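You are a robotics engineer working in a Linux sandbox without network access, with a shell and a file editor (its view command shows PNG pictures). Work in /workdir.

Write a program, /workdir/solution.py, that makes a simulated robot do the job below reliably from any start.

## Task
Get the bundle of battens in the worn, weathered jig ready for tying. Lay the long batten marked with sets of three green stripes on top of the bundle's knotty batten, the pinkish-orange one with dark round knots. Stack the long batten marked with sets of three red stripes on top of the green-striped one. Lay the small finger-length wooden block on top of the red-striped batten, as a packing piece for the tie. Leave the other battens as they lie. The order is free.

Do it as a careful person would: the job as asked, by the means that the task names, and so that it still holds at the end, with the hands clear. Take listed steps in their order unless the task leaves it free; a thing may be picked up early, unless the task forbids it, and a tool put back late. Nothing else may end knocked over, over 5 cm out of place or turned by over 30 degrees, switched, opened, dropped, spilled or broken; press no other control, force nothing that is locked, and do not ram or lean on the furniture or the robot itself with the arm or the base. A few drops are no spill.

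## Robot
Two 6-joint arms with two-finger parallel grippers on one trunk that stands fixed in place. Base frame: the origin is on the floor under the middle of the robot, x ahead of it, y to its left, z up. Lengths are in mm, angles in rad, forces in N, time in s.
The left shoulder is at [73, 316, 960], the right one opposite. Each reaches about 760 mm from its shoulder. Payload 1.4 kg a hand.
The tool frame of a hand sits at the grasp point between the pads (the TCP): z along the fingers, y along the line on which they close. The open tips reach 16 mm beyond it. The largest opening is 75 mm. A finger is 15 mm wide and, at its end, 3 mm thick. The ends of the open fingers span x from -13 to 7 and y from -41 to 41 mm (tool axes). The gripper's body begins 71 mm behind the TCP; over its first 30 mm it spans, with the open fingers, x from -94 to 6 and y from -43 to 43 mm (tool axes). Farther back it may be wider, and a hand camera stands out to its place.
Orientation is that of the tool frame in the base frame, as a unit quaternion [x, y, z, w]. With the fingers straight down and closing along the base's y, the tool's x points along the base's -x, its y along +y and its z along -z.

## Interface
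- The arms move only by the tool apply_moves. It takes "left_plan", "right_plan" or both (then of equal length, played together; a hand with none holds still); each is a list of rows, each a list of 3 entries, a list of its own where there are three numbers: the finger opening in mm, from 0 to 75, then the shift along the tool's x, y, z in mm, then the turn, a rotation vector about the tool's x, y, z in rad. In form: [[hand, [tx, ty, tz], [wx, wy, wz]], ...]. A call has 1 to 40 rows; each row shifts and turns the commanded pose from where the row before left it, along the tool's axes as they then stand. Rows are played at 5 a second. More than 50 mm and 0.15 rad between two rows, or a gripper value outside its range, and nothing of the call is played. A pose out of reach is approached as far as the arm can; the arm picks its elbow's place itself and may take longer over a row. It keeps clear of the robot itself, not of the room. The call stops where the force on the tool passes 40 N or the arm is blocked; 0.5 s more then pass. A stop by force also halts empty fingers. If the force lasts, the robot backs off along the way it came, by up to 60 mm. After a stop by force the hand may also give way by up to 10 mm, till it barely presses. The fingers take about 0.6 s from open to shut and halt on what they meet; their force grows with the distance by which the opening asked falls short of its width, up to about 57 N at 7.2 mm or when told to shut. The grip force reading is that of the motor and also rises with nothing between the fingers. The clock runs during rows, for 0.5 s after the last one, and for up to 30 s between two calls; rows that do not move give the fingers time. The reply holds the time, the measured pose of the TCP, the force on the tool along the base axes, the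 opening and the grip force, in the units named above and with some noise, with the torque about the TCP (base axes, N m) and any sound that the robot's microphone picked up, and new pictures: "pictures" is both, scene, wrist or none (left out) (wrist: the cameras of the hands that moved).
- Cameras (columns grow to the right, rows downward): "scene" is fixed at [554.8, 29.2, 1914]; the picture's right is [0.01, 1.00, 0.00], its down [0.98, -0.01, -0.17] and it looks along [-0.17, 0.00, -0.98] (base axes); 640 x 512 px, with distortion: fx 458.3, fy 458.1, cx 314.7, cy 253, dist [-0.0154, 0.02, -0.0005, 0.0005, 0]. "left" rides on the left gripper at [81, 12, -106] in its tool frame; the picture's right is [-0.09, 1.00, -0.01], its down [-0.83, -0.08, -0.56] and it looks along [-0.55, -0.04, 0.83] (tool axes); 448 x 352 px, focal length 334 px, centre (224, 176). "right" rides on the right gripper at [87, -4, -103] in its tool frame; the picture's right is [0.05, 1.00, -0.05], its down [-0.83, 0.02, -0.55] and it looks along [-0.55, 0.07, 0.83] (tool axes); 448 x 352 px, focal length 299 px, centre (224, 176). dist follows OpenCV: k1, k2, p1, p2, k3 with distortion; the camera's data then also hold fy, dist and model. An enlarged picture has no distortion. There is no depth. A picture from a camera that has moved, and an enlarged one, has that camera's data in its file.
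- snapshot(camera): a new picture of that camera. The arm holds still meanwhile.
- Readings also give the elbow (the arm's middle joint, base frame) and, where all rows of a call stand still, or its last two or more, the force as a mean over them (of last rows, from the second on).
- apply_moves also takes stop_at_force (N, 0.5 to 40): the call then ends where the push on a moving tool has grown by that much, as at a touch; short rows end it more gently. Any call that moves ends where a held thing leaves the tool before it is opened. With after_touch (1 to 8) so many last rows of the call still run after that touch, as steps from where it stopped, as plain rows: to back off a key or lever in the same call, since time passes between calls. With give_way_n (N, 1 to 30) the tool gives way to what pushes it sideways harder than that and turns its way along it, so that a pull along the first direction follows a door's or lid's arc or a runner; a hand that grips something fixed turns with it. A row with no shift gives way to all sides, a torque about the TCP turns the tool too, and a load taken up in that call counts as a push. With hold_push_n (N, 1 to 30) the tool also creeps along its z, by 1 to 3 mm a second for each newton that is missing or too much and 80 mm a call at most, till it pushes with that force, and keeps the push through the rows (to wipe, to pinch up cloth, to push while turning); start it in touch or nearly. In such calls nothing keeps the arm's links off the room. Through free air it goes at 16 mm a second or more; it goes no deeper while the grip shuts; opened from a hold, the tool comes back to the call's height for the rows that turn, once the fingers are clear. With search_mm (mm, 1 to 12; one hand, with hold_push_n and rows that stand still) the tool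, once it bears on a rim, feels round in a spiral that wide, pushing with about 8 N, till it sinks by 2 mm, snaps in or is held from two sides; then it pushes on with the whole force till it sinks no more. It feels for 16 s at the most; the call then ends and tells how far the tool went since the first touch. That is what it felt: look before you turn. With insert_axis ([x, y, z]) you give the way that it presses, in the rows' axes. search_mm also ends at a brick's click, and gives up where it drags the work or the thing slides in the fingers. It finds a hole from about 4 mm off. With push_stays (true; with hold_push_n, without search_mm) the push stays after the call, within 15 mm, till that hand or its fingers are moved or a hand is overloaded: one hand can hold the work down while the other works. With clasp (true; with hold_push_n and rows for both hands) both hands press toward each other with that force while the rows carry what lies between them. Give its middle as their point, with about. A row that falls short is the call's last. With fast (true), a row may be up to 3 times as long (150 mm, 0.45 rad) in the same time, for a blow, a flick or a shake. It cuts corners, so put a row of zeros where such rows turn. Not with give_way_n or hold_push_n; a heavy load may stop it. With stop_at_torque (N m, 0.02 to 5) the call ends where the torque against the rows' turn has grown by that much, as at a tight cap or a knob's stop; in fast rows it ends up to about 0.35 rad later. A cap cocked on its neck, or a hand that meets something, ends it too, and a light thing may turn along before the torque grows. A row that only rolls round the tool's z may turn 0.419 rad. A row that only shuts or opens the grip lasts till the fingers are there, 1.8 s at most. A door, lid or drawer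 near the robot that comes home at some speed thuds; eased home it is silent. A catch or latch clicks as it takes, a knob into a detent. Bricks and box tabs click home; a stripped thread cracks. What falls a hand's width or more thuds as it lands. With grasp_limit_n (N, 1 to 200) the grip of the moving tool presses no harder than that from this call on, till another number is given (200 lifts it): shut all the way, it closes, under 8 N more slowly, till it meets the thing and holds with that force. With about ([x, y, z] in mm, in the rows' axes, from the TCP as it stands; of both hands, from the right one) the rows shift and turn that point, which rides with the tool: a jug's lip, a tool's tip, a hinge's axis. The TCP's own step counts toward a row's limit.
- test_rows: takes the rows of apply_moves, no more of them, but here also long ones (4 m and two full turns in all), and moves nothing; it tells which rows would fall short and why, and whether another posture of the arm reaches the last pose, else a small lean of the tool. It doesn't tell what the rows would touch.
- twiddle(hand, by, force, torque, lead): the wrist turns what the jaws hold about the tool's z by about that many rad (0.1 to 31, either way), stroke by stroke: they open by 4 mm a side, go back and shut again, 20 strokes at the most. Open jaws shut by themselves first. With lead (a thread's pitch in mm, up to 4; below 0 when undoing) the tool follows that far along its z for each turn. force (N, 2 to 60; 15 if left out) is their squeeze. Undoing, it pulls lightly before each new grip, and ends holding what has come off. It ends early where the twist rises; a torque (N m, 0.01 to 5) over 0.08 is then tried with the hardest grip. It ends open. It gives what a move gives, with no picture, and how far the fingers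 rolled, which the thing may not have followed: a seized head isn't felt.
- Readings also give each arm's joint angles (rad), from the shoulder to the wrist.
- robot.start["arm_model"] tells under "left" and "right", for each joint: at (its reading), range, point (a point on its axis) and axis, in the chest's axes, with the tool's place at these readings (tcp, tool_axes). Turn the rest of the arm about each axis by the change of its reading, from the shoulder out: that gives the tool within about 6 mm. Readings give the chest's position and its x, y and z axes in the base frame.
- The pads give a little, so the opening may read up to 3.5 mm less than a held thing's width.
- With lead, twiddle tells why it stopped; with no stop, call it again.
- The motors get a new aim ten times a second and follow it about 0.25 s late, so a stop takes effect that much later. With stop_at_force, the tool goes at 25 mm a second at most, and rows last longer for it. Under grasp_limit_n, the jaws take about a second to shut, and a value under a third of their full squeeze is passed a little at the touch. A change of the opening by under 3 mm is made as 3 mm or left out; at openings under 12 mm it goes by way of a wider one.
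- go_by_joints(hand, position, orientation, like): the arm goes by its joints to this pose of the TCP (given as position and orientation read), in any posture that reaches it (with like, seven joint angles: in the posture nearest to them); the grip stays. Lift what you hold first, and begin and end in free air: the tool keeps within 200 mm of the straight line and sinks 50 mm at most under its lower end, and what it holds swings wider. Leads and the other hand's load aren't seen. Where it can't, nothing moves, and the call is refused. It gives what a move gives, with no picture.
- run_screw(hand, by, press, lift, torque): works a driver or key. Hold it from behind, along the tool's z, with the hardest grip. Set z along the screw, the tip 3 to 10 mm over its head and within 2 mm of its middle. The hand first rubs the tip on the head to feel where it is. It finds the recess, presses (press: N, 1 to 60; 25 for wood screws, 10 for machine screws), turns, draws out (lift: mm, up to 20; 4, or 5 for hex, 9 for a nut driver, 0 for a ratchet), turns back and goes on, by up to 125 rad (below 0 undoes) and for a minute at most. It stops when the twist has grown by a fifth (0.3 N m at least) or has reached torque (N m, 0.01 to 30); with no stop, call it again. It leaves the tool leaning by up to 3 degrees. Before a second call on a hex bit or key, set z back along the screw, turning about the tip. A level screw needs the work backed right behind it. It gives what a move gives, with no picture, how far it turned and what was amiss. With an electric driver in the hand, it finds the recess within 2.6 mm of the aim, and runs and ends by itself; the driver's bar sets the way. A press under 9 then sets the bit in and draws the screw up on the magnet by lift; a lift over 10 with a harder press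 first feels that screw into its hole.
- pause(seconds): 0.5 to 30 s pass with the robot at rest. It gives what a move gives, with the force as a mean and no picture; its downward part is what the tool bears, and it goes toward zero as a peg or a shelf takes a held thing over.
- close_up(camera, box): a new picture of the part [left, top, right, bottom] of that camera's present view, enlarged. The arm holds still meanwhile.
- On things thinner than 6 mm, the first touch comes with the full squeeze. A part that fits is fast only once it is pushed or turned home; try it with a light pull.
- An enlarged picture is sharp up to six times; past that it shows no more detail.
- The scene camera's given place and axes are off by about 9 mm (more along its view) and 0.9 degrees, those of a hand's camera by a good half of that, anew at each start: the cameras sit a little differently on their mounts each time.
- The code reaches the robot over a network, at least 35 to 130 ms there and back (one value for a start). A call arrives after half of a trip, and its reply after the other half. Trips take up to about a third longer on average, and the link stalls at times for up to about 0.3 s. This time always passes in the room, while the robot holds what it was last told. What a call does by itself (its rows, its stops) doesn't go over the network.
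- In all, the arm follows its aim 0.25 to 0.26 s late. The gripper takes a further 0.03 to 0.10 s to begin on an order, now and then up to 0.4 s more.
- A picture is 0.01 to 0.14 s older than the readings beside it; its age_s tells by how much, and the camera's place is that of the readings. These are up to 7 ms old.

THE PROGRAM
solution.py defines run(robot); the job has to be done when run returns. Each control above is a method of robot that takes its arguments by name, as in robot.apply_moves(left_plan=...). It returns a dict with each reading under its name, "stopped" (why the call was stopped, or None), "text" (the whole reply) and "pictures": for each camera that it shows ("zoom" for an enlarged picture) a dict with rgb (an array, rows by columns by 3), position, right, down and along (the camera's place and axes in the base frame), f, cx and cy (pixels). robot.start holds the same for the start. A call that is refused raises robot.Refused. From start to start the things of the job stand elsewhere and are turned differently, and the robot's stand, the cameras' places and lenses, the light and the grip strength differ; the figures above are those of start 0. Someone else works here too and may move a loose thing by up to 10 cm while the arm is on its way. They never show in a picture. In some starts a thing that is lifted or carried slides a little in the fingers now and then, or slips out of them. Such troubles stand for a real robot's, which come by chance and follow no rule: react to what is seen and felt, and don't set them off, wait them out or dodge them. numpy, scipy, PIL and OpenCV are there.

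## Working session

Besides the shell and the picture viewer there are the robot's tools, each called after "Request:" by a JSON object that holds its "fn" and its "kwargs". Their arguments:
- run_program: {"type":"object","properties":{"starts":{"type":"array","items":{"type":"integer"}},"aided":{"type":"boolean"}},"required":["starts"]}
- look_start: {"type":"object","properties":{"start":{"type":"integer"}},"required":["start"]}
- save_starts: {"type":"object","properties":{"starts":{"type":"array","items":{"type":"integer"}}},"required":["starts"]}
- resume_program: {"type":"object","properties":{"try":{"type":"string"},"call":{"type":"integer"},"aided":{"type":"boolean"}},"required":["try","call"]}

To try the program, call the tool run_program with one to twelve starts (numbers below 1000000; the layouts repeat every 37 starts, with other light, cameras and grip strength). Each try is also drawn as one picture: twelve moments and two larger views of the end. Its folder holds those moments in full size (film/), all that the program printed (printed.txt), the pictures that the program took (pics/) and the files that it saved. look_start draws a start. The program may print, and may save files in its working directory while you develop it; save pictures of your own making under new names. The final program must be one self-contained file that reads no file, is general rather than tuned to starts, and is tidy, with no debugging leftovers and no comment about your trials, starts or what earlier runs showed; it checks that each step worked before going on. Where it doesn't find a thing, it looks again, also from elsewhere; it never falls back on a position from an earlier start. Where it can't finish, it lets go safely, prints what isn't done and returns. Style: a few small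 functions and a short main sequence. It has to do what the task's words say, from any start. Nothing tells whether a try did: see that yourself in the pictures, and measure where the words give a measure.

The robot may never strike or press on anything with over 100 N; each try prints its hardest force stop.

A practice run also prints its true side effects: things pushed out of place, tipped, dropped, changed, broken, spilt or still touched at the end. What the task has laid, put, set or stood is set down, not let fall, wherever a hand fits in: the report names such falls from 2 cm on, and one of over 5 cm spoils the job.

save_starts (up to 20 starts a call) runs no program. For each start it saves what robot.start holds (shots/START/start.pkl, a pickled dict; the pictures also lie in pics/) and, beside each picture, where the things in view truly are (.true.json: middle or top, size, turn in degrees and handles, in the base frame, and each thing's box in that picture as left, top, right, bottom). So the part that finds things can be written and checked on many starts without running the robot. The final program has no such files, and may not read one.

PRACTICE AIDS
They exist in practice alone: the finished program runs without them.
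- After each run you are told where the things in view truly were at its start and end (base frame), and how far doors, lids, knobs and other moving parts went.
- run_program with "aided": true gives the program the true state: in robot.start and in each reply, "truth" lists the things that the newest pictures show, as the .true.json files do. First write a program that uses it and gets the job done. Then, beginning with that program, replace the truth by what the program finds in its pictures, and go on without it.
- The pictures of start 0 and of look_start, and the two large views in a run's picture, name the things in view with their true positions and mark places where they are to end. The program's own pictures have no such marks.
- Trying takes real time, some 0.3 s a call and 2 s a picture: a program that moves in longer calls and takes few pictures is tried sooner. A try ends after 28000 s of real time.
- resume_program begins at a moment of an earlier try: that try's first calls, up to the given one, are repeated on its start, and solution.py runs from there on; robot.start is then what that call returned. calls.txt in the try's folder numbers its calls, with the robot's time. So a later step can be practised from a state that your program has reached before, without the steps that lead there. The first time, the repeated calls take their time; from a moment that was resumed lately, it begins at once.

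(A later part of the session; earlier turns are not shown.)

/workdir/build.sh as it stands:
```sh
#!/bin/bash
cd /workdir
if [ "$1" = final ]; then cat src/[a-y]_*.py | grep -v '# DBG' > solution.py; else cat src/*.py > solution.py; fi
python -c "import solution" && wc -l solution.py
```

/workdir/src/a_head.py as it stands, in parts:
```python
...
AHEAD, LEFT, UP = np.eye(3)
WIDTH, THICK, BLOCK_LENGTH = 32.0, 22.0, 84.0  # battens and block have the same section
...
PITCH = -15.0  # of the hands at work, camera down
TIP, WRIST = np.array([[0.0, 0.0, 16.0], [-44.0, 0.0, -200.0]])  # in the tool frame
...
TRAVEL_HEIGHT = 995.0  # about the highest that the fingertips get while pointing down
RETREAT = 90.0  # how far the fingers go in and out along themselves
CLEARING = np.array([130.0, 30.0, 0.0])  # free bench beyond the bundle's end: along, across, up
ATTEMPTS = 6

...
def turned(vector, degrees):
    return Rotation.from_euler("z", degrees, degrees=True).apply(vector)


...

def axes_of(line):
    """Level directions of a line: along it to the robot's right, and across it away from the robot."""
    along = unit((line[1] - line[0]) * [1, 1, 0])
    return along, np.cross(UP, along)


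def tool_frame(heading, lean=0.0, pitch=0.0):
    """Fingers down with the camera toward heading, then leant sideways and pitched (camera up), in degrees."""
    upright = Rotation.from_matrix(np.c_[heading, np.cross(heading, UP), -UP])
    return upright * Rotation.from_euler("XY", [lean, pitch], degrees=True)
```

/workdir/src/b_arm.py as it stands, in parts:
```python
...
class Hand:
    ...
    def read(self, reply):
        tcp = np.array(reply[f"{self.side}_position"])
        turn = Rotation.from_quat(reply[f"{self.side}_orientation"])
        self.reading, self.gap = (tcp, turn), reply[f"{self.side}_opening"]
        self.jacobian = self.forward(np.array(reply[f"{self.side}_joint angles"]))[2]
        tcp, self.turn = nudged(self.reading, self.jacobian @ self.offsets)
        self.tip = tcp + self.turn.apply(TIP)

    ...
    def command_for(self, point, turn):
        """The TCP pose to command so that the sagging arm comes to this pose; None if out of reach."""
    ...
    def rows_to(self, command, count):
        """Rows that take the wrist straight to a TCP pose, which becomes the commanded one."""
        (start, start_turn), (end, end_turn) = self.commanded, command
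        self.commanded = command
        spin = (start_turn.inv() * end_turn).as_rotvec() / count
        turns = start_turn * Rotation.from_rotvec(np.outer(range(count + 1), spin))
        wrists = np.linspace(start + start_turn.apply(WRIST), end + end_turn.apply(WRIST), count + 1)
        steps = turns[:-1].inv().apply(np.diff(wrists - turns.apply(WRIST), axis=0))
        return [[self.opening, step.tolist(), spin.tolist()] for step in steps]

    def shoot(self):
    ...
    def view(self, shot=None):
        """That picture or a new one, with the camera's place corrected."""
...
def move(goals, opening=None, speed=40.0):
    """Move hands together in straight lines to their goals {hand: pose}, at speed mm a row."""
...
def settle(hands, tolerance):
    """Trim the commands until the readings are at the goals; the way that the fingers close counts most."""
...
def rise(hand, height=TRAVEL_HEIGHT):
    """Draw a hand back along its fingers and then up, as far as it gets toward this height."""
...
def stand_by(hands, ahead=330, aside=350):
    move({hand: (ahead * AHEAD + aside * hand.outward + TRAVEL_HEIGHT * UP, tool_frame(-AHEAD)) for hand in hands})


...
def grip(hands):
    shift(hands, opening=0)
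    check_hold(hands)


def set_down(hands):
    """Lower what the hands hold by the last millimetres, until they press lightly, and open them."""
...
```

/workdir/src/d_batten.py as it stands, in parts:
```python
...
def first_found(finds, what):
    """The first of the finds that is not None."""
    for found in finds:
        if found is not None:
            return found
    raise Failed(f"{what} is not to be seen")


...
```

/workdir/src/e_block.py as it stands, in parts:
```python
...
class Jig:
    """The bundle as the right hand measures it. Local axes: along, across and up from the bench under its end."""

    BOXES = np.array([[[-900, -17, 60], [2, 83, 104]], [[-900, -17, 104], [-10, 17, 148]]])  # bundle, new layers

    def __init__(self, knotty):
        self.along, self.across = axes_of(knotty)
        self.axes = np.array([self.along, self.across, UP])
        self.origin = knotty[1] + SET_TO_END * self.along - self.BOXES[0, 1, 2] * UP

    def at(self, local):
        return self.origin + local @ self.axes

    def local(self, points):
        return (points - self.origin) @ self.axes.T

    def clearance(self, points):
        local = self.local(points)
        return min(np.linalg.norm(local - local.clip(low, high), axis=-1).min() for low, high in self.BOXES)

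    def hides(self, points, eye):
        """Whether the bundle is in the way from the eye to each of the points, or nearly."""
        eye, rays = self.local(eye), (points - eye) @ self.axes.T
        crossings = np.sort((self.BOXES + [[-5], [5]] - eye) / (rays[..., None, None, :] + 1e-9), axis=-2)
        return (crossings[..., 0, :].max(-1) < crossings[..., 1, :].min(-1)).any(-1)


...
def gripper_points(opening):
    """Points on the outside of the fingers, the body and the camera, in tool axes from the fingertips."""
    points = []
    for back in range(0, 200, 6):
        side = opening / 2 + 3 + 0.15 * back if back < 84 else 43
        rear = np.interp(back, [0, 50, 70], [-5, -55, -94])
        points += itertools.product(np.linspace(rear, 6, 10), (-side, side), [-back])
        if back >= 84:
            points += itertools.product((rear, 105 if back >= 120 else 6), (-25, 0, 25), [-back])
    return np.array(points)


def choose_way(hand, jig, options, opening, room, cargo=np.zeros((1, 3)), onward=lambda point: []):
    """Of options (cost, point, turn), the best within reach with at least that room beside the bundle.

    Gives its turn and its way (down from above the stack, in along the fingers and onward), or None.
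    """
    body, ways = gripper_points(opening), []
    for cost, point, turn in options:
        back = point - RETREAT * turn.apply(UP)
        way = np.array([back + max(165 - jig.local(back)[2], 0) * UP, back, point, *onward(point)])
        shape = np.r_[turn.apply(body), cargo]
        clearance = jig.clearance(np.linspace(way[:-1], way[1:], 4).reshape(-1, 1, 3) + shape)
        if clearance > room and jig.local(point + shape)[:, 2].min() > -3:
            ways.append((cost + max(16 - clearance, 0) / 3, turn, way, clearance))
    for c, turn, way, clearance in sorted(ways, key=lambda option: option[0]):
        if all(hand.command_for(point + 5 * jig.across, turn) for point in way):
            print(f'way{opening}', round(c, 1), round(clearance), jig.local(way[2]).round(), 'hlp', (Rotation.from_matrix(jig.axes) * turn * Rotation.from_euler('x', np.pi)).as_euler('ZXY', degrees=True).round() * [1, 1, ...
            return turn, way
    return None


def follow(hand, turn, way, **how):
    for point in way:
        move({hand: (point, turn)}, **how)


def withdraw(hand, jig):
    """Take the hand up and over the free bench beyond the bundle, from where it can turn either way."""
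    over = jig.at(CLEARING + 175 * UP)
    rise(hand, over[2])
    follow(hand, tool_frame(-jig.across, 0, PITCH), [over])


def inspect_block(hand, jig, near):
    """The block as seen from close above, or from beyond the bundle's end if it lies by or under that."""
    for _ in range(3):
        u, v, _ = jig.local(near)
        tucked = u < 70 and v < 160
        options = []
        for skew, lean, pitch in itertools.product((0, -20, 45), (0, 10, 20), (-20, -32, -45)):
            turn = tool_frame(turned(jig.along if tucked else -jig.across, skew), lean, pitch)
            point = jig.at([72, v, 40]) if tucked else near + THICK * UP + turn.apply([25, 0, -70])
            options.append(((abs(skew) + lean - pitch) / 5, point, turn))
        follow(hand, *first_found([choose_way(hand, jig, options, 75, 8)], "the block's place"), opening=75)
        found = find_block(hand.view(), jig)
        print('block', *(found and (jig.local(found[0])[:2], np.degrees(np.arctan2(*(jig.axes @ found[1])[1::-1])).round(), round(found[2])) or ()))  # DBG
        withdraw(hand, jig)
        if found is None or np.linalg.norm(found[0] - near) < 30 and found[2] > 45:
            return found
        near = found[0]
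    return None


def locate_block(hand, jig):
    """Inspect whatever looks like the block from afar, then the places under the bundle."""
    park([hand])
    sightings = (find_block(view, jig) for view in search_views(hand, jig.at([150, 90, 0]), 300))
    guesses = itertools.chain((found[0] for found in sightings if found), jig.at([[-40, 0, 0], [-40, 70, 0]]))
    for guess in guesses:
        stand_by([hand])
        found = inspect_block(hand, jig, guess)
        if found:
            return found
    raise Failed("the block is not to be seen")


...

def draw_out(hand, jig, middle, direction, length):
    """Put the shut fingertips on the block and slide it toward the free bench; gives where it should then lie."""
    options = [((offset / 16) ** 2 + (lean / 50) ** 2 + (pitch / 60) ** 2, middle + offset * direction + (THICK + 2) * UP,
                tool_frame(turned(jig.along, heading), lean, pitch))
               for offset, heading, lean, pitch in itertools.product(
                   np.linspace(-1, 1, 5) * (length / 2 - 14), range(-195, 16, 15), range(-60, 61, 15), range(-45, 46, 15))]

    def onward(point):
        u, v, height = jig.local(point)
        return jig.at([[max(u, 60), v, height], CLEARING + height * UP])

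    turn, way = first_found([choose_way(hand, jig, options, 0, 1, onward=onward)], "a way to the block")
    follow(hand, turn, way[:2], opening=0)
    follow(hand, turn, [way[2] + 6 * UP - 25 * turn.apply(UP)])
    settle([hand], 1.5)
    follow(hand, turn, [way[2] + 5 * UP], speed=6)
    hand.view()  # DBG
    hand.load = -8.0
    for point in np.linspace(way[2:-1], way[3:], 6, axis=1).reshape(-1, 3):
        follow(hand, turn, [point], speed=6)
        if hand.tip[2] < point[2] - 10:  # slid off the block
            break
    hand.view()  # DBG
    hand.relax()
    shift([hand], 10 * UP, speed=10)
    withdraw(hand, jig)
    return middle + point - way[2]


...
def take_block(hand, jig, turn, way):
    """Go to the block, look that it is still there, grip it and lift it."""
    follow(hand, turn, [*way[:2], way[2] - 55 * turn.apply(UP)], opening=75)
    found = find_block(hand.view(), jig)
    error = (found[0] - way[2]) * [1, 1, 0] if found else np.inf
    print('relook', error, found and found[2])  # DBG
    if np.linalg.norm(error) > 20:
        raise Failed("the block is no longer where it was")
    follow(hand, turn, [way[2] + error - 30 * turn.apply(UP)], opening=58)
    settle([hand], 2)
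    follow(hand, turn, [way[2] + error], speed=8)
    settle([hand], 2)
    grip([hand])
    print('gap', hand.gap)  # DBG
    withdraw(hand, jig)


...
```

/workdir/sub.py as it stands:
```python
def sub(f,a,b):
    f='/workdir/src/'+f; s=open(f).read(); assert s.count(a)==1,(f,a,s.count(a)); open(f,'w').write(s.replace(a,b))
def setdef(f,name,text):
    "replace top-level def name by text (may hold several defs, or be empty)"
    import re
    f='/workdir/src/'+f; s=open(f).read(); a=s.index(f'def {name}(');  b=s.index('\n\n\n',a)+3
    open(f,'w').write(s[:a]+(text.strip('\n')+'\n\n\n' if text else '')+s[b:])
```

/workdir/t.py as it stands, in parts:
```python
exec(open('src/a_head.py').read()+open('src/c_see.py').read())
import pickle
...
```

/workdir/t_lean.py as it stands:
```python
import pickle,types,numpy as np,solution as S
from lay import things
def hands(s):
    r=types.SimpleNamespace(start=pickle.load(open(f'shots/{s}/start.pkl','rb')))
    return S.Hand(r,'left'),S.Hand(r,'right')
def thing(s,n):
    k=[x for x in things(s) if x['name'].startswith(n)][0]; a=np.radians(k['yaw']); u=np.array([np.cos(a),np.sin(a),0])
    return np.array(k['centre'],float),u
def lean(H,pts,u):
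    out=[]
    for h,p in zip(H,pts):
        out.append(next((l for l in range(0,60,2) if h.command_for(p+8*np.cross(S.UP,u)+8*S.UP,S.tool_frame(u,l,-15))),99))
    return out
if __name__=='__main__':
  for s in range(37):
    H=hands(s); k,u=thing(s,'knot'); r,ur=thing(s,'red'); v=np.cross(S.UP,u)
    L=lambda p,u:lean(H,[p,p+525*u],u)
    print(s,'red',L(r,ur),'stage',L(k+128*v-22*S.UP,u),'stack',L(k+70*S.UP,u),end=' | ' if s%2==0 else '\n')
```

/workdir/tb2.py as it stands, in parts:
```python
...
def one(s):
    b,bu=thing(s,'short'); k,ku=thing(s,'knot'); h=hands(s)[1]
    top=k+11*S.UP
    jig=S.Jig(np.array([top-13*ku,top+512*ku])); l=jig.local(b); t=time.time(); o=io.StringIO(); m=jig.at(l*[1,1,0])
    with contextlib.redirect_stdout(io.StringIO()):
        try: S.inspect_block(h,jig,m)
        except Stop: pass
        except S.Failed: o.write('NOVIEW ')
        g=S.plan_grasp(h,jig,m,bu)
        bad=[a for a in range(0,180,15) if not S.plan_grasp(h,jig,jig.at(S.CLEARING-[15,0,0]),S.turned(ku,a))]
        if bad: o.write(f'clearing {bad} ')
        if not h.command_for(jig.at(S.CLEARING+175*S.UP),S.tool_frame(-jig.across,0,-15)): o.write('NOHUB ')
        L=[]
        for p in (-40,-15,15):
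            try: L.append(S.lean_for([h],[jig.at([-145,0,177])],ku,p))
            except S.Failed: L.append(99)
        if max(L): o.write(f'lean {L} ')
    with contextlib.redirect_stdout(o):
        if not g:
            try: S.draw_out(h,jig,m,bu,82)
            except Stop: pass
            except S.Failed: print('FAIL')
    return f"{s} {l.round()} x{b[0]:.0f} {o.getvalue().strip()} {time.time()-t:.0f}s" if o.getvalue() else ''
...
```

View /workdir/pics/o.png

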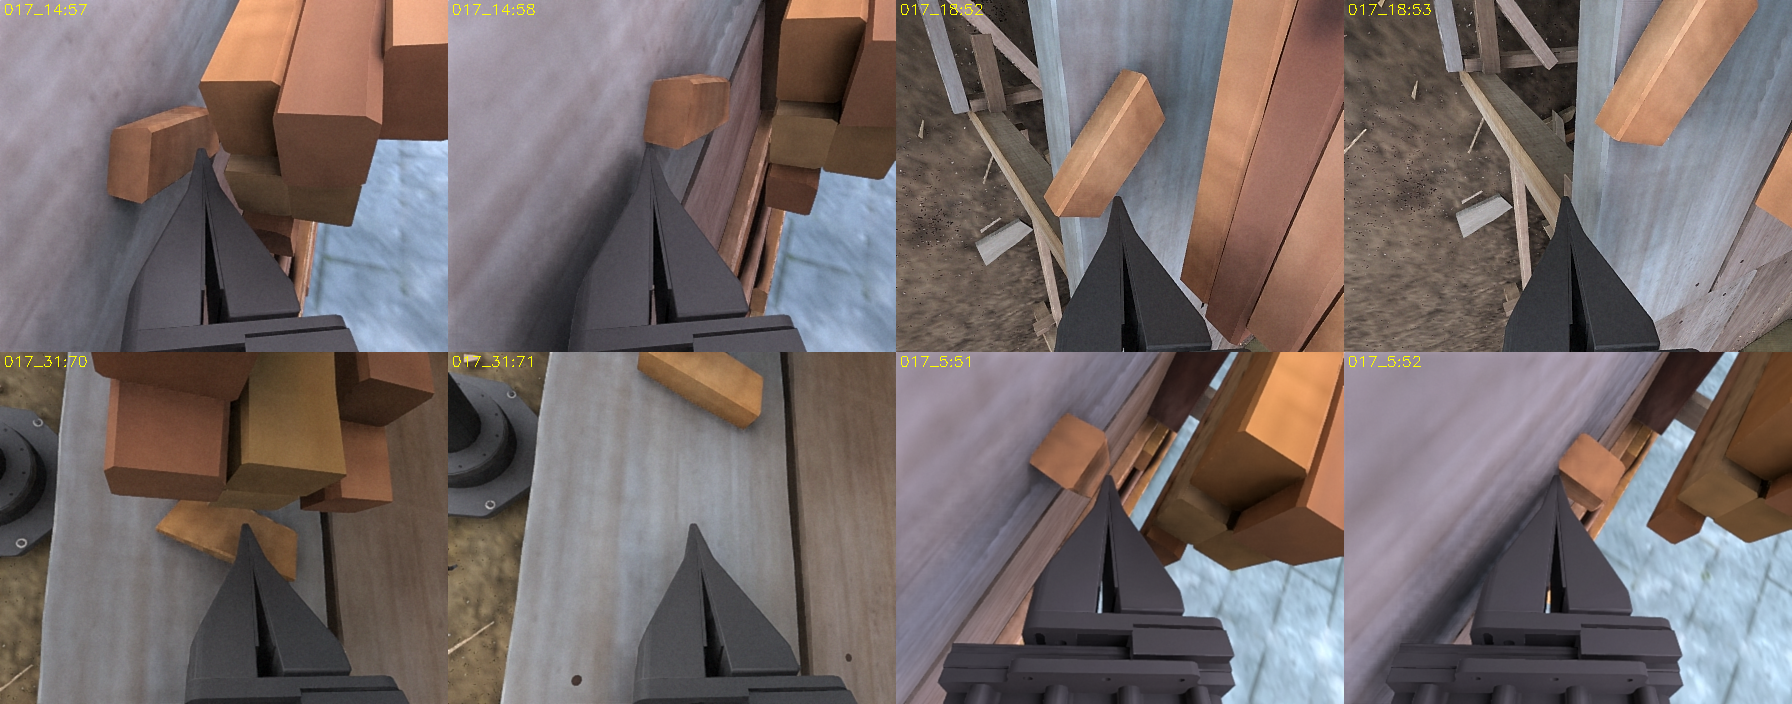

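```bash
cd /workdir && python - <<'E'
from sub import *
setdef('e_block.py','draw_out','''
def plan_pinch(hand, jig, middle, direction, length):
    """The way to take the block by an end, however askew, and pull it to the free bench, or None."""
    options = []
    for end, bite, sense, skew, lean, pitch in itertools.product(
            (1, -1), (20, 26, 34), (1, -1), range(-30, 31, 10), range(-20, 21, 10), (-45, -30, -15, 0, 20, 34, 40)):
        options.append(((4 - bite / 10) ** 2 + (skew / 20) ** 2 + (lean / 15) ** 2,
                        middle + end * (length / 2 - bite) * direction + 10 * UP,
                        tool_frame(turned(sense * direction, skew), lean, pitch)))

    def onward(point):
        u, v, _ = jig.local(point)
        return jig.at([[max(u, 70), v, 17], CLEARING + 17 * UP])

    return choose_way(hand, jig, options, PINCH_OPENING, 2, onward=onward)


def plan_rake(hand, jig, middle, direction, length):
    """The way to drop the shut fingers behind the block and sweep it toward the bundle's end, or None."""
    cosine, sine = np.abs(jig.axes[:2] @ direction) + 1e-6
    options = []
    for offset, heading, lean, pitch in itertools.product(
            np.linspace(-1, 1, 5) * (length / 2 - 14), range(-195, 16, 15), range(-60, 61, 15), range(-45, 46, 15)):
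        rear_end = length / 2 + offset * np.sign(direction @ jig.along)
        behind = min((WIDTH / 2 + 9) / sine, (rear_end + 9) / cosine)
        options.append(((offset / 20) ** 2 + (lean / 50) ** 2 + (pitch / 60) ** 2,
                        middle + offset * direction - behind * jig.along + THICK * UP,
                        tool_frame(turned(jig.along, heading), lean, pitch)))
    stroke = np.outer([0, 20 + max(90 - jig.local(middle)[0], 30)], jig.along) - 10 * UP
    return choose_way(hand, jig, options, 0, 2, onward=lambda point: point + stroke)


def draw_out(hand, jig, block):
    """Pull or rake the block toward the free bench; gives where it should then lie."""
    pinch = plan_pinch(hand, jig, *block)
    turn, way = pinch or first_found([plan_rake(hand, jig, *block)], "a way to the block")
    follow(hand, turn, [*way[:2], way[2] - 35 * turn.apply(UP)], opening=PINCH_OPENING if pinch else 0)
    settle([hand], 1.5)
    hand.view()  # DBG
    follow(hand, turn, way[2:3], speed=6)
    settle([hand], 2)
    hand.view()  # DBG
    if pinch:
        grip([hand])
    follow(hand, turn, way[3:], speed=10)
    hand.view()  # DBG
    if pinch:
        set_down([hand])
    withdraw(hand, jig)
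    return block[0] + (way[-1] - way[2]) * [1, 1, 0]
''')
sub('e_block.py','jig.local(point + shape)[:, 2].min() > -3','jig.local(way)[:, 2].min() + shape[:, 2].min() > -1')
sub('e_block.py','[2, 83, 104]','[-1, 83, 104]')
sub('a_head.py','RETREAT = 90.0','PINCH_OPENING = 62.0\nRETREAT = 90.0')
E
./build.sh; sed -i 's/S.draw_out(h,jig,m,bu,82)/S.draw_out(h,jig,(m,bu,80))/; s/if max(L): o.write/if 0: o.write/' tb2.py; OMP_NUM_THREADS=1 python tb2.py
```

```text
846 solution.py
5 [-25. 78. 11.] x495 FAIL 16s
6 [-21. 33. 11.] x417 way62.0 1.5 13 [-15. 32. 10.] hlp [175. -0. 40.] 4s
14 [-39. 50. 11.] x486 way62.0 9.7 6 [-23. 38. 10.] hlp [173. 0. 40.] 4s
18 [-81. -35. 11.] x426 way62.0 7.9 3 [-70. -44. 10.] hlp [161. -10. 34.] 5s
22 [-45. -34. 11.] x427 way62.0 5.5 12 [-32. -32. 10.] hlp [158. 0. 40.] 4s
31 [-57. 77. 11.] x533 FAIL 12s
35 [-75. -6. 11.] x418 way0 1.5 18 [-103. -15. 22.] hlp [15. 45. 30.] 9s
```

```bash
cd /workdir && python - <<'E'
from sub import *
sub('e_block.py','opening / 2 + 3 + 0.15 * back if back < 84 else 43','opening / 2 + np.interp(back, [0, 20, 66], [3, 5, 22]) if back < 84 else 43')
sub('e_block.py','''        back = point - RETREAT * turn.apply(UP)
        way = np.array([back + max(165 - jig.local(back)[2], 0) * UP, back, point, *onward(point)])
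''','''        way = np.array([*way_to(jig, point, turn), *onward(point)])
''')
sub('e_block.py','def choose_way(','''def way_to(jig, point, turn):
    """From high over the free bench down to beyond the bundle's end, along the bundle, and in along the fingers."""
    back = point - 50 * turn.apply(UP)
    return jig.at(CLEARING + 175 * UP), back + max(110 - jig.local(back)[0], 0) * jig.along, back, point


def choose_way(''')
setdef('e_block.py','withdraw','''
def withdraw(hand, jig):
    """Take the hand out and up over the free bench, turned so that it can turn either way from there."""
    way = way_to(jig, *hand.goal)
    follow(hand, hand.goal[1], way[2::-1])
    follow(hand, tool_frame(-jig.across, 0, PITCH), way[:1])
''')
sub('e_block.py','[*way[:2], way[2] - 35 * turn.apply(UP)]','way[:3]')
sub('e_block.py','way[2:3]','way[3:4]')
sub('e_block.py','follow(hand, turn, way[3:], speed=10)','follow(hand, turn, way[4:], speed=10)')
sub('e_block.py','(way[-1] - way[2])','(way[-1] - way[3])')
sub('e_block.py','[*way[:2], way[2] - 55 * turn.apply(UP)]','way[:3]')
sub('e_block.py','(found[0] - way[2])','(found[0] - way[3])')
sub('e_block.py','[way[2] + error - 30','[way[3] + error - 30')
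sub('e_block.py','[way[2] + error]','[way[3] + error]')
sub('e_block.py','range(-20, 21, 10), (-45','range(-30, 31, 10), (-45')
E
./build.sh; OMP_NUM_THREADS=1 python tb2.py
cat > tb4.py <<'E'
from tb3 import *
def one(s):
    b,bu=thing(s,'short'); k,ku=thing(s,'knot'); h=hands(s)[1]
    top=k+11*S.UP
    jig=S.Jig(np.array([top-13*ku,top+512*ku])); l=jig.local(b); m=jig.at(l*[1,1,0]); out=[f'== {s} {l.round()} {b.round()}']
    body=S.gripper_points(0)
    for p in {5:([-64,102,16],[-66,108,16],[-36,50,16]),31:([-78,92,16],[-66,100,16])}[s]:
      G=[]; p=jig.at(p)
      for head,pitch,lean in itertools.product(range(-220,41,10),range(-45,46,5),range(-65,66,5)):
        turn=S.tool_frame(S.turned(ku,head),lean,pitch); B=turn.apply(body)
        if B[:,2].min()<-14: continue
        G.append((jig.clearance(p+B),p,turn,(head,lean,pitch)))
      G.sort(key=lambda g:-g[0])
      for g in itertools.islice((g for g in G if g[0]>1 and h.command_for(g[1],g[2])),4):
        out.append(f' | room {g[0]:.0f} {g[3]}')
      out.append('\n')
    return ''.join(out)
if __name__=='__main__':
    print(''.join(Pool(2).map(one,(5,31))))
E
OMP_NUM_THREADS=1 timeout 400 python tb4.py
```

```text
851 solution.py
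5 [-25. 78. 11.] x495 FAIL 20s
6 [-21. 33. 11.] x417 way62.0 3.2 9 [12. 23. 51.] hlp [175. -10. 34.] 6s
14 [-39. 50. 11.] x486 way62.0 9.9 5 [ 9. 34. 48.] hlp [173. 0. 40.] 6s
18 [-81. -35. 11.] x426 way62.0 10.5 5 [-59. -83. 45.] hlp [-69. 10. -45.] 7s
22 [-45. -34. 11.] x427 way62.0 5.9 11 [ -2. -44. 48.] hlp [158. 0. 40.] 8s
31 [-57. 77. 11.] x533 FAIL 17s
34 [ 39. -13. 11.] x445 way62.0 1.4 17 [ 59. -49. 45.] hlp [-58. -0. -45.] 7s
35 [-75. -6. 11.] x418 way0 2.5 15 [-75. -51. 60.] hlp [165. -30. 30.] 15s
== 5 [-25.  78.  11.] [ 495. -254.  790.] | room 17 (-90, -45, 5) | room 16 (-100, -50, 10) | room 16 (-100, -55, 10) | room 16 (-100, -60, 10)
 | room 22 (-100, -60, 10) | room 20 (-100, -55, 10) | room 19 (-90, -65, 0) | room 19 (-90, -55, 0)
 | room 11 (-70, -65, -40) | room 9 (-70, -65, -35) | room 9 (-80, -65, -25) | room 9 (-80, -65, -20)
== 31 [-57.  77.  11.] [ 533. -157.  787.]
 | room 8 (-120, -60, 20) | room 6 (-120, -55, 20) | room 4 (-110, -60, 10) | room 3 (-110, -55, 10)
```

```bash
cd /workdir && python - <<'E'
from sub import *
setdef('e_block.py','way_to','')
setdef('e_block.py','choose_way','''
def choose_way(hand, jig, options, opening, room, cargo=np.zeros((1, 3)), onward=np.zeros((0, 3))):
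    """Of options (cost, point, turn), the best that is within reach and has this much room beside the bundle.

    Gives its turn and its way, or None: from over the free bench down, along the bundle, in along the fingers, onward.
    """
    body, ranked = gripper_points(opening), []
    for cost, point, turn in options:
        shape = np.r_[turn.apply(body), cargo]
        clearance = jig.clearance(point + shape)
        if clearance > room and jig.local(point + shape)[:, 2].min() + onward[:, 2].min(initial=0) > -1:
            ranked.append((cost + max(16 - clearance, 0) / 3, point, turn, shape))
    for c, point, turn, shape in sorted(ranked, key=lambda option: option[0]):
        back = point - 45 * turn.apply(UP)
        for run_in in range(0, 200, 40):
            way = np.array([jig.over_clearing, back + run_in * jig.along, back, point, *(point + onward)])
            if not all(hand.command_for(stop + 3 * jig.across, turn) for stop in way[::-1]):
                break
            stops = np.linspace(way[:-1], way[1:], 16)[..., None, :] + shape
            if jig.clearance(stops[:, 0]) > 18 and jig.clearance(stops) > room:
                print(f'way{opening}', round(c, 1), round(jig.clearance(stops)), run_in, jig.local(point).round(), 'hlp', (Rotation.from_matrix(jig.axes) * turn * Rotation.from_euler('x', np.pi)).as_euler('ZXY', degrees=True).round() * [1, 1, -1])  # DBG
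                return turn, way
    return None
''')
setdef('e_block.py','withdraw','''
def withdraw(hand, jig, way=()):
    """Take the hand back this way and up over the free bench, turned so that it can turn either way from there."""
    follow(hand, hand.goal[1], way[2::-1])
    rise(hand, jig.over_clearing[2])
    follow(hand, tool_frame(-jig.across, 0, PITCH), [jig.over_clearing])
''')
sub('e_block.py','''self.BOXES[0, 1, 2] * UP
''','''self.BOXES[0, 1, 2] * UP
        self.over_clearing = self.at([110, 20, 175])
''')
sub('a_head.py','CLEARING = np.array([130.0, 30.0, 0.0])  # free bench beyond the bundle\'s end: along, across, up\n','')
sub('e_block.py','''# DBG
        withdraw(hand, jig)
''','''# DBG
        withdraw(hand, jig, way)
''')
sub('e_block.py','''        follow(hand, *first_found([choose_way(hand, jig, options, 75, 8)], "the block's place"), opening=75)
''','''        turn, way = first_found([choose_way(hand, jig, options, 75, 8)], "the block's place")
        follow(hand, turn, way, opening=75)
''')
sub('e_block.py','''hand.gap)  # DBG
    withdraw(hand, jig)''','''hand.gap)  # DBG
    withdraw(hand, jig, way)''')
sub('e_block.py','''
    def onward(point):
        u, v, _ = jig.local(point)
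        return jig.at([[max(u, 70), v, 17], CLEARING + 17 * UP])

    return choose_way(hand, jig, options, PINCH_OPENING, 2, onward=onward)
''','''    u, v, _ = jig.local(middle)
    pull = np.array([[max(30 - u, 0), 0, 7], [110 - u, 30 - v, 7]]) @ jig.axes
    return choose_way(hand, jig, options, PINCH_OPENING, 2, onward=pull)
''')
sub('e_block.py','''    stroke = np.outer([0, 20 + max(90 - jig.local(middle)[0], 30)], jig.along) - 10 * UP
    return choose_way(hand, jig, options, 0, 2, onward=lambda point: point + stroke)
''','''    return choose_way(hand, jig, options, 0, 2, onward=np.outer([0, 100], jig.along) - 10 * UP)
''')
E
./build.sh; OMP_NUM_THREADS=1 python tb2.py
```

```text
847 solution.pymultiprocessing.pool.RemoteTraceback: 
"""
Traceback (most recent call last):
  File "/workdir/tb2.py", line 17, in one
    bad=[a for a in range(0,180,15) if not S.plan_grasp(h,jig,jig.at(S.CLEARING-[15,0,0]),S.turned(ku,a))]
                                                                     ^^^^^^^^^^
AttributeError: module 'solution' has no attribute 'CLEARING'
"""

The above exception was the direct cause of the following exception:

Traceback (most recent call last):
  File "/workdir/tb2.py", line 32, in <module>
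    print('\n'.join(' '.join(x.split()) for x in Pool(2).map(one,range(37)) if x))
                                                 ~~~~~~~~~~~^^^^^^^^^^^^^^^
AttributeError: module 'solution' has no attribute 'CLEARING'
```

```bash
cd /workdir && sed -i 's/jig.at(S.CLEARING-\[15,0,0\])/jig.at([100,30,0])/; s/jig.at(S.CLEARING+175\*S.UP)/jig.over_clearing/' tb2.py; OMP_NUM_THREADS=1 python tb2.py 2>&1 | tail -20
```

```text
5 [-25. 78. 11.] x495 FAIL 7s
6 [-21. 33. 11.] x417 way62.0 1.9 4 40 [-15. 32. 10.] hlp [165. -10. 34.] 1s
14 [-39. 50. 11.] x486 way62.0 9.9 5 40 [-23. 38. 10.] hlp [173. 0. 40.] 2s
18 [-81. -35. 11.] x426 way62.0 10.5 5 0 [-66. -48. 10.] hlp [-69. 10. -45.] 2s
22 [-45. -34. 11.] x427 way62.0 4.7 11 40 [-32. -32. 10.] hlp [158. 0. 40.] 2s
31 [-57. 77. 11.] x533 FAIL 7s
34 [ 39. -13. 11.] x445 way62.0 1.4 13 0 [ 40. -19. 10.] hlp [-58. -0. -45.] 2s
35 [-75. -6. 11.] x418 way0 2.5 15 80 [-93. -23. 22.] hlp [165. -30. 30.] 3s
```

```bash
cd /workdir && cat > tb5.py <<'E'
from tb3 import *
for s,p,hlps in ((5,[-64,102,22],[(-90,-45,0),(-105,-60,15),(-105,-45,15),(-90,-60,0)]),(31,[-66,100,22],[(-120,-60,20),(-120,-60,30)]),(31,[-36,92,10],[(-164,-20,40),(-170,-10,40)])):
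    k,ku=thing(s,'knot'); h=hands(s)[1]; top=k+11*S.UP
    jig=S.Jig(np.array([top-13*ku,top+512*ku])); P=jig.at(p)
    for hd,l,pi in hlps:
        t=S.tool_frame(S.turned(ku,hd),l,pi); back=P-45*t.apply(S.UP); B=t.apply(S.gripper_points(0 if p[2]>15 else 62))
        def spare(q): return max([d for d in range(-60,61,3) if h.command_for(q+d*jig.across,t)],default=-99)
        print(s,(hd,l,pi),round(jig.clearance(P+B)),round(B[:,2].min()),[spare(q) for q in (P,back,back+40*ku,back+80*ku,P+100*ku,jig.over_clearing)])
print(h.model['point'].round(),h.model['at'])
E
python tb5.py
```

```text
5 (-90, -45, 0) 13 -2 [24, 12, -6, -33, -12, -99]
5 (-105, -60, 15) 17 -9 [-3, -36, -99, -99, -99, -99]
5 (-105, -45, 15) 8 -3 [3, -21, -42, -99, -45, -99]
5 (-90, -60, 0) 13 -3 [12, -15, -54, -99, -99, -99]
31 (-120, -60, 20) 8 -14 [6, -6, -30, -99, -48, -99]
31 (-120, -60, 30) 18 -24 [-57, -99, -99, -99, -99, -99]
31 (-164, -20, 40) 3 -23 [24, 15, 0, -24, -15, -99]
31 (-170, -10, 40) 13 -14 [18, 9, -9, -33, -21, -99]
[[  60. -300.  -41.]
 [  80. -300.    0.]
 [  80. -300.    0.]
 [ 199. -300.  236.]
 [ 441. -301.  164.]
 [ 480. -301.   90.]
 [ 441. -301.   55.]] [-0.   0.5  0.   1.6  1.   1.6 -0. ]
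```

```bash
cd /workdir && python - <<'E'
from sub import *
sub('e_block.py','''        for run_in in range(0, 200, 40):
            way = np.array([jig.over_clearing, back + run_in * jig.along, back, point, *(point + onward)])
            if not all(hand.command_for(stop + 3 * jig.across, turn) for stop in way[::-1]):
                break
            stops = np.linspace(way[:-1], way[1:], 16)[..., None, :] + shape
            if jig.clearance(stops[:, 0]) > 18 and jig.clearance(stops) > room:
''','''        if not all(hand.command_for(stop + 3 * AHEAD, turn) for stop in (point, back)):
            continue
        for run_in in range(0, 200, 40):
            way = [within_reach(hand, stop, turn)
                   for stop in (jig.over_clearing, back + run_in * jig.along, back, point, *(point + onward))]
            if any(stop is None for stop in way):
                break
            stops = np.linspace(way[:-1], way[1:], 16)[..., None, :] + shape
            if jig.clearance(stops[:, 0]) > 18 and jig.clearance(stops) > min(jig.clearance(point + shape) - 1, 10):
''')
sub('e_block.py','def choose_way(','''def within_reach(hand, point, turn):
    """The point, drawn toward the robot until the hand gets there; None if it never does."""
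    points = (point - nearer * AHEAD for nearer in range(0, 240, 10))
    return next((point for point in points if hand.command_for(point + 3 * AHEAD, turn)), None)


def choose_way(''')
sub('e_block.py','min(initial=0) > -1','min(initial=0) > -3')
E
./build.sh; OMP_NUM_THREADS=1 python tb2.py 2>&1 | tail -20
```

```text
856 solution.py
5 [-25. 78. 11.] x495 FAIL 10s
6 [-21. 33. 11.] x417 way62.0 2.8 13 40 [-7. 32. 10.] hlp [175. -0. 34.] 2s
14 [-39. 50. 11.] x486 way62.0 9.9 5 40 [-23. 38. 10.] hlp [173. 0. 40.] 2s
18 [-81. -35. 11.] x426 way62.0 10.5 5 0 [-66. -48. 10.] hlp [-69. 10. -45.] 2s
22 [-45. -34. 11.] x427 way62.0 4.7 11 40 [-32. -32. 10.] hlp [158. 0. 40.] 2s
31 [-57. 77. 11.] x533 FAIL 7s
34 [ 39. -13. 11.] x445 way62.0 1.4 13 0 [ 40. -19. 10.] hlp [-58. -0. -45.] 2s
35 [-75. -6. 11.] x418 way0 1.5 18 80 [-113. -6. 22.] hlp [15. 60. 15.] 3s
```

```bash
cd /workdir && cat >> tb5.py <<'E'
for s,p,hlp in ((5,[-64,102,22],(-90,-45,0)),(31,[-36,92,10],(-174,-10,34))):
    k,ku=thing(s,'knot'); h=hands(s)[1]; top=k+11*S.UP
    jig=S.Jig(np.array([top-13*ku,top+512*ku])); t=S.tool_frame(S.turned(ku,hlp[0]),*hlp[1:])
    for z in (175,150,125,100,75): 
        q=S.within_reach(h,jig.at([110,20,z]),t); print(s,z,q if q is None else jig.local(q))
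    print(jig.clearance(jig.at(p)+t.apply(S.gripper_points(62))))
E
python tb5.py | tail -12
```

```text
5 175 None
5 150 None
5 125 [ 112.3 -110.   125. ]
5 100 [111.2 -50.  100. ]
5 75 [110.5 -10.   75. ]
13.0
31 175 [105.6 -29.8 175. ]
31 150 [108.3   0.1 150. ]
31 125 [110.  20. 125.]
31 100 [110.  20. 100.]
31 75 [110.  20.  75.]
3.8382933062471634
```

```bash
cd /workdir && python - <<'E'
from sub import *
setdef('e_block.py','choose_way','''
def choose_way(hand, jig, options, opening, room, cargo=np.zeros((1, 3)), onward=np.zeros((0, 3))):
    """Of options (cost, point, turn), the best that is within reach and has this much room beside the bundle.

    Gives its turn and its way, or None. The way leads along the bundle, in along the fingers to the point, and onward.
    """
    body, ranked = gripper_points(opening), []
    for cost, point, turn in options:
        shape = np.r_[turn.apply(body), cargo]
        clearance = jig.clearance(point + shape)
        if clearance > room and jig.local(point + shape)[:, 2].min() + onward[:, 2].min(initial=0) > -3:
            ranked.append((cost + max(16 - clearance, 0) / 3, point, turn, shape, clearance))
    for c, point, turn, shape, clearance in sorted(ranked, key=lambda option: option[0]):
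        back = point - 45 * turn.apply(UP)
        if not all(hand.command_for(stop + 3 * AHEAD, turn) for stop in (point, back)):
            continue
        for run_in in range(0, 200, 40):
            way = [within_reach(hand, stop, turn) for stop in (back + run_in * jig.along, back, point, *point + onward)]
            if any(stop is None for stop in way):
                break
            swing = [tip + (tilt * turn.inv()).apply(shape) for tip, tilt in zip(*between(jig.aloft, (way[0], turn), 12))]
            slide = np.linspace(way[:-1], way[1:], 8)[..., None, :] + shape
            if jig.clearance(np.array(swing)) > 20 and jig.clearance(slide) > min(clearance - 1, 10):
                print(f'way{opening}', round(c, 1), round(clearance), run_in, jig.local(point).round(), 'hlp', (Rotation.from_matrix(jig.axes) * turn * Rotation.from_euler('x', np.pi)).as_euler('ZXY', degrees=True).round() * [1, 1, -1], 'low', jig.local(np.array(swing))[..., 2].min().round())  # DBG
                return turn, way
    return None
''')
setdef('e_block.py','withdraw','''
def withdraw(hand, jig, way=()):
    """Take the hand back this way, or else up, to its place over the free bench."""
    if way:
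        follow(hand, hand.goal[1], way[1::-1])
    else:
        rise(hand, jig.aloft[0][2])
    move({hand: jig.aloft})
''')
sub('e_block.py','self.over_clearing = self.at([110, 20, 175])','self.aloft = self.at([110, 20, 180]), tool_frame(-self.across, 0, PITCH)  # from here it can turn either way')
sub('b_arm.py','''        (start, start_turn), (end, end_turn) = self.commanded, command
        self.commanded = command
        spin = (start_turn.inv() * end_turn).as_rotvec() / count
        turns = start_turn * Rotation.from_rotvec(np.outer(range(count + 1), spin))
        wrists = np.linspace(start + start_turn.apply(WRIST), end + end_turn.apply(WRIST), count + 1)
        steps = turns[:-1].inv().apply(np.diff(wrists - turns.apply(WRIST), axis=0))
        return [[self.opening, step.tolist(), spin.tolist()] for step in steps]
''','''        points, turns = between(self.commanded, command, count)
        self.commanded = command
        spin = (turns[0].inv() * turns[1]).as_rotvec()
        return [[self.opening, step.tolist(), spin.tolist()] for step in turns[:-1].inv().apply(np.diff(points, axis=0))]
''')
sub('b_arm.py','"""Rows that take the wrist straight to a TCP pose, which','"""Rows that lead to a TCP pose, which')
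sub('a_head.py','def axes_of(','''def between(start, end, count):
    """Points and rotations from one pose to another in so many steps, with the wrist going straight."""
    turns = start[1] * Rotation.from_rotvec(np.linspace(0, (start[1].inv() * end[1]).as_rotvec(), count + 1))
    wrists = np.linspace(*(point + turn.apply(WRIST) for point, turn in (start, end)), count + 1)
    return wrists - turns.apply(WRIST), turns


def axes_of(''')
s=open('src/e_block.py').read()
s=s.replace('way[:3]','way[:2]').replace('way[3:4]','way[2:3]').replace('way[4:]','way[3:]').replace('way[3]','way[2]')
s=s.replace('''        stand_by([hand])
        found = inspect''','''        move({hand: jig.aloft})
        found = inspect''')
open('src/e_block.py','w').write(s)
E
./build.sh; sed -i 's/h.command_for(jig.over_clearing,S.tool_frame(-jig.across,0,-15))/h.command_for(*jig.aloft)/' tb2.py; OMP_NUM_THREADS=1 python tb2.py 2>&1 | tail -20
```

```text
862 solution.py
5 [-25. 78. 11.] x495 FAIL 9s
6 [-21. 33. 11.] x417 way62.0 1.6 12 40 [-15. 32. 10.] hlp [175. -0. 40.] low 39.0 1s
14 [-39. 50. 11.] x486 way62.0 9.9 5 40 [-23. 38. 10.] hlp [173. 0. 40.] low 39.0 2s
18 [-81. -35. 11.] x426 way62.0 10.5 5 80 [-66. -48. 10.] hlp [-69. 10. -45.] low 31.0 2s
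22 [-45. -34. 11.] x427 way62.0 4.7 15 40 [-32. -32. 10.] hlp [158. 0. 40.] low 39.0 2s
31 [-57. 77. 11.] x533 FAIL 6s
34 [ 39. -13. 11.] x445 way62.0 1.4 17 0 [ 40. -19. 10.] hlp [-58. -0. -45.] low 38.0 2s
35 [-75. -6. 11.] x418 way0 1.5 18 80 [-113. -6. 22.] hlp [15. 60. 15.] low 35.0 3s
```

```bash
cd /workdir && cat > tb5.py <<'E'
from tb3 import *
for s,p,hlp,op in ((5,[-64,102,22],(-90,-45,0),0),(31,[-38,91,10],(-174,-10,34),62),(31,[-38,91,12],(-174,-10,40),62),(31,[-38,91,12],(-164,-10,40),56)):
    k,ku=thing(s,'knot'); h=hands(s)[1]; top=k+11*S.UP
    jig=S.Jig(np.array([top-13*ku,top+512*ku])); t=S.tool_frame(S.turned(ku,hlp[0]),*hlp[1:]); P=jig.at(p); shape=t.apply(S.gripper_points(op)); back=P-45*t.apply(S.UP)
    print(s,jig.clearance(P+shape),shape[:,2].min())
    for r in range(0,200,40):
        way=[S.within_reach(h,q,t) for q in (back+r*ku,back,P,P+100*ku)]
        if any(q is None for q in way): print(r,'none',[q is None for q in way]); continue
        swing = [tip + (tilt * t.inv()).apply(shape) for tip, tilt in zip(*S.between(jig.aloft, (way[0], t), 12))]
        print(r,jig.local(np.array(way)).round().ravel(),round(jig.clearance(np.array(swing))),round(jig.clearance(np.linspace(way[:-1], way[1:], 8)[..., None, :] + shape)))
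E
python tb5.py
```

```text
5 13.0 -2.1213203435596424
0 [-32. 102.  54. -32. 102.  54. -64. 102.  22.  36.  82.  22.] 0 4
40 [  8.  92.  54. -32. 102.  54. -64. 102.  22.  36.  82.  22.] 9 4
80 [ 49.  62.  54. -32. 102.  54. -64. 102.  22.  36.  82.  22.] 48 2
120 [ 89.  32.  54. -32. 102.  54. -64. 102.  22.  36.  82.  22.] 86 3
160 [130. -18.  54. -32. 102.  54. -64. 102.  22.  36.  82.  22.] 110 0
31 2.3796094995641255 -8.657525574512624
0 [-12.  87.  47. -12.  87.  47. -38.  91.  10.  62.  91.  10.] 0 1
40 [ 28.  87.  47. -12.  87.  47. -38.  91.  10.  62.  91.  10.] 20 1
80 [ 68.  87.  47. -12.  87.  47. -38.  91.  10.  62.  91.  10.] 51 1
120 [106.  67.  47. -12.  87.  47. -38.  91.  10.  62.  91.  10.] 74 1
160 [143.  37.  47. -12.  87.  47. -38.  91.  10.  62.  91.  10.] 90 1
31 7.935018824195914 -14.390173757984059
0 [ -9.  88.  46.  -9.  88.  46. -38.  91.  12.  61.  81.  12.] 0 4
40 [ 31.  88.  46.  -9.  88.  46. -38.  91.  12.  61.  81.  12.] 22 4
80 [ 70.  68.  46.  -9.  88.  46. -38.  91.  12.  61.  81.  12.] 51 4
120 [108.  48.  46.  -9.  88.  46. -38.  91.  12.  61.  81.  12.] 73 4
160 [144.   8.  46.  -9.  88.  46. -38.  91.  12.  61.  81.  12.] 88 4
31 13.092780910963944 -13.869229224983268
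0 [-11.  63.  46. -11.  63.  46. -39.  81.  12.  58.  41.  12.] 0 7
40 [ 28.  53.  46. -11.  63.  46. -39.  81.  12.  58.  41.  12.] 17 4
80 [ 65.  23.  46. -11.  63.  46. -39.  81.  12.  58.  41.  12.] 51 3
120 [103.  -6.  46. -11.  63.  46. -39.  81.  12.  58.  41.  12.] 77 0
160 [140. -36.  46. -11.  63.  46. -39.  81.  12.  58.  41.  12.] 92 3
```

```bash
cd /workdir && python - <<'E'
from sub import *
sub('e_block.py','jig.clearance(slide) > min(clearance - 1, 10)','jig.clearance(slide) > room')
sub('e_block.py','(20, 26, 34)','(16, 20, 26, 34)')
sub('e_block.py','* direction + 10 * UP,','* direction + (9 + abs(lean) / 3) * UP,')
E
./build.sh; OMP_NUM_THREADS=1 python tb2.py 2>&1 | tail -20
```

```text
862 solution.py
5 [-25. 78. 11.] x495 way62.0 13.8 5 80 [-34. 96. 19.] hlp [-95. -30. -0.] low 41.0 4s
6 [-21. 33. 11.] x417 way62.0 1.1 16 40 [-15. 32. 12.] hlp [165. -10. 40.] low 32.0 2s
14 [-39. 50. 11.] x486 way62.0 7.0 11 40 [-23. 38. 12.] hlp [163. -10. 40.] low 32.0 2s
18 [-81. -35. 11.] x426 way62.0 6.7 7 40 [-70. -44. 16.] hlp [-39. 20. -45.] low 30.0 2s
22 [-45. -34. 11.] x427 way62.0 3.2 15 40 [-40. -33. 12.] hlp [158. 10. 40.] low 32.0 2s
31 [-57. 77. 11.] x533 way62.0 8.0 4 80 [-46. 85. 16.] hlp [-154. -20. 34.] low 36.0 2s
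34 [ 39. -13. 11.] x445 way62.0 1.4 17 0 [ 40. -19. 9.] hlp [-58. -0. -45.] low 37.0 2s
35 [-75. -6. 11.] x418 way0 1.5 18 80 [-113. -6. 22.] hlp [15. 60. 15.] low 35.0 4s
```

```bash
cd /workdir && python - <<'E'
from sub import *
sub('e_block.py','* direction + (9 + abs(lean) / 3) * UP,','* direction + THICK / 2 * UP,')
sub('e_block.py','range(-30, 31, 10), (-45','range(-20, 21, 10), (-45')
sub('e_block.py','min(initial=0) > -3','min(initial=0) > -4')
E
./build.sh; OMP_NUM_THREADS=1 python tb2.py 2>&1 | tail -20
```

```text
862 solution.py
5 [-25. 78. 11.] x495 way0 3.6 13 120 [-64. 102. 22.] hlp [-90. -45. -0.] low 52.0 7s
6 [-21. 33. 11.] x417 way62.0 1.2 16 40 [-15. 32. 11.] hlp [165. -10. 40.] low 31.0 1s
14 [-39. 50. 11.] x486 way62.0 6.8 12 40 [-23. 38. 11.] hlp [163. -10. 40.] low 31.0 1s
18 [-81. -35. 11.] x426 way62.0 8.1 6 80 [-70. -44. 11.] hlp [161. -20. 34.] low 32.0 3s
22 [-45. -34. 11.] x427 way62.0 3.2 16 40 [-40. -33. 11.] hlp [158. 10. 40.] low 31.0 1s
31 [-57. 77. 11.] x533 way62.0 8.3 3 80 [-46. 85. 11.] hlp [-154. -20. 34.] low 32.0 2s
34 [ 39. -13. 11.] x445 way62.0 1.4 17 0 [ 40. -19. 11.] hlp [-58. -0. -45.] low 39.0 2s
35 [-75. -6. 11.] x418 way0 1.5 18 80 [-113. -6. 22.] hlp [15. 60. 15.] low 35.0 4s
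```

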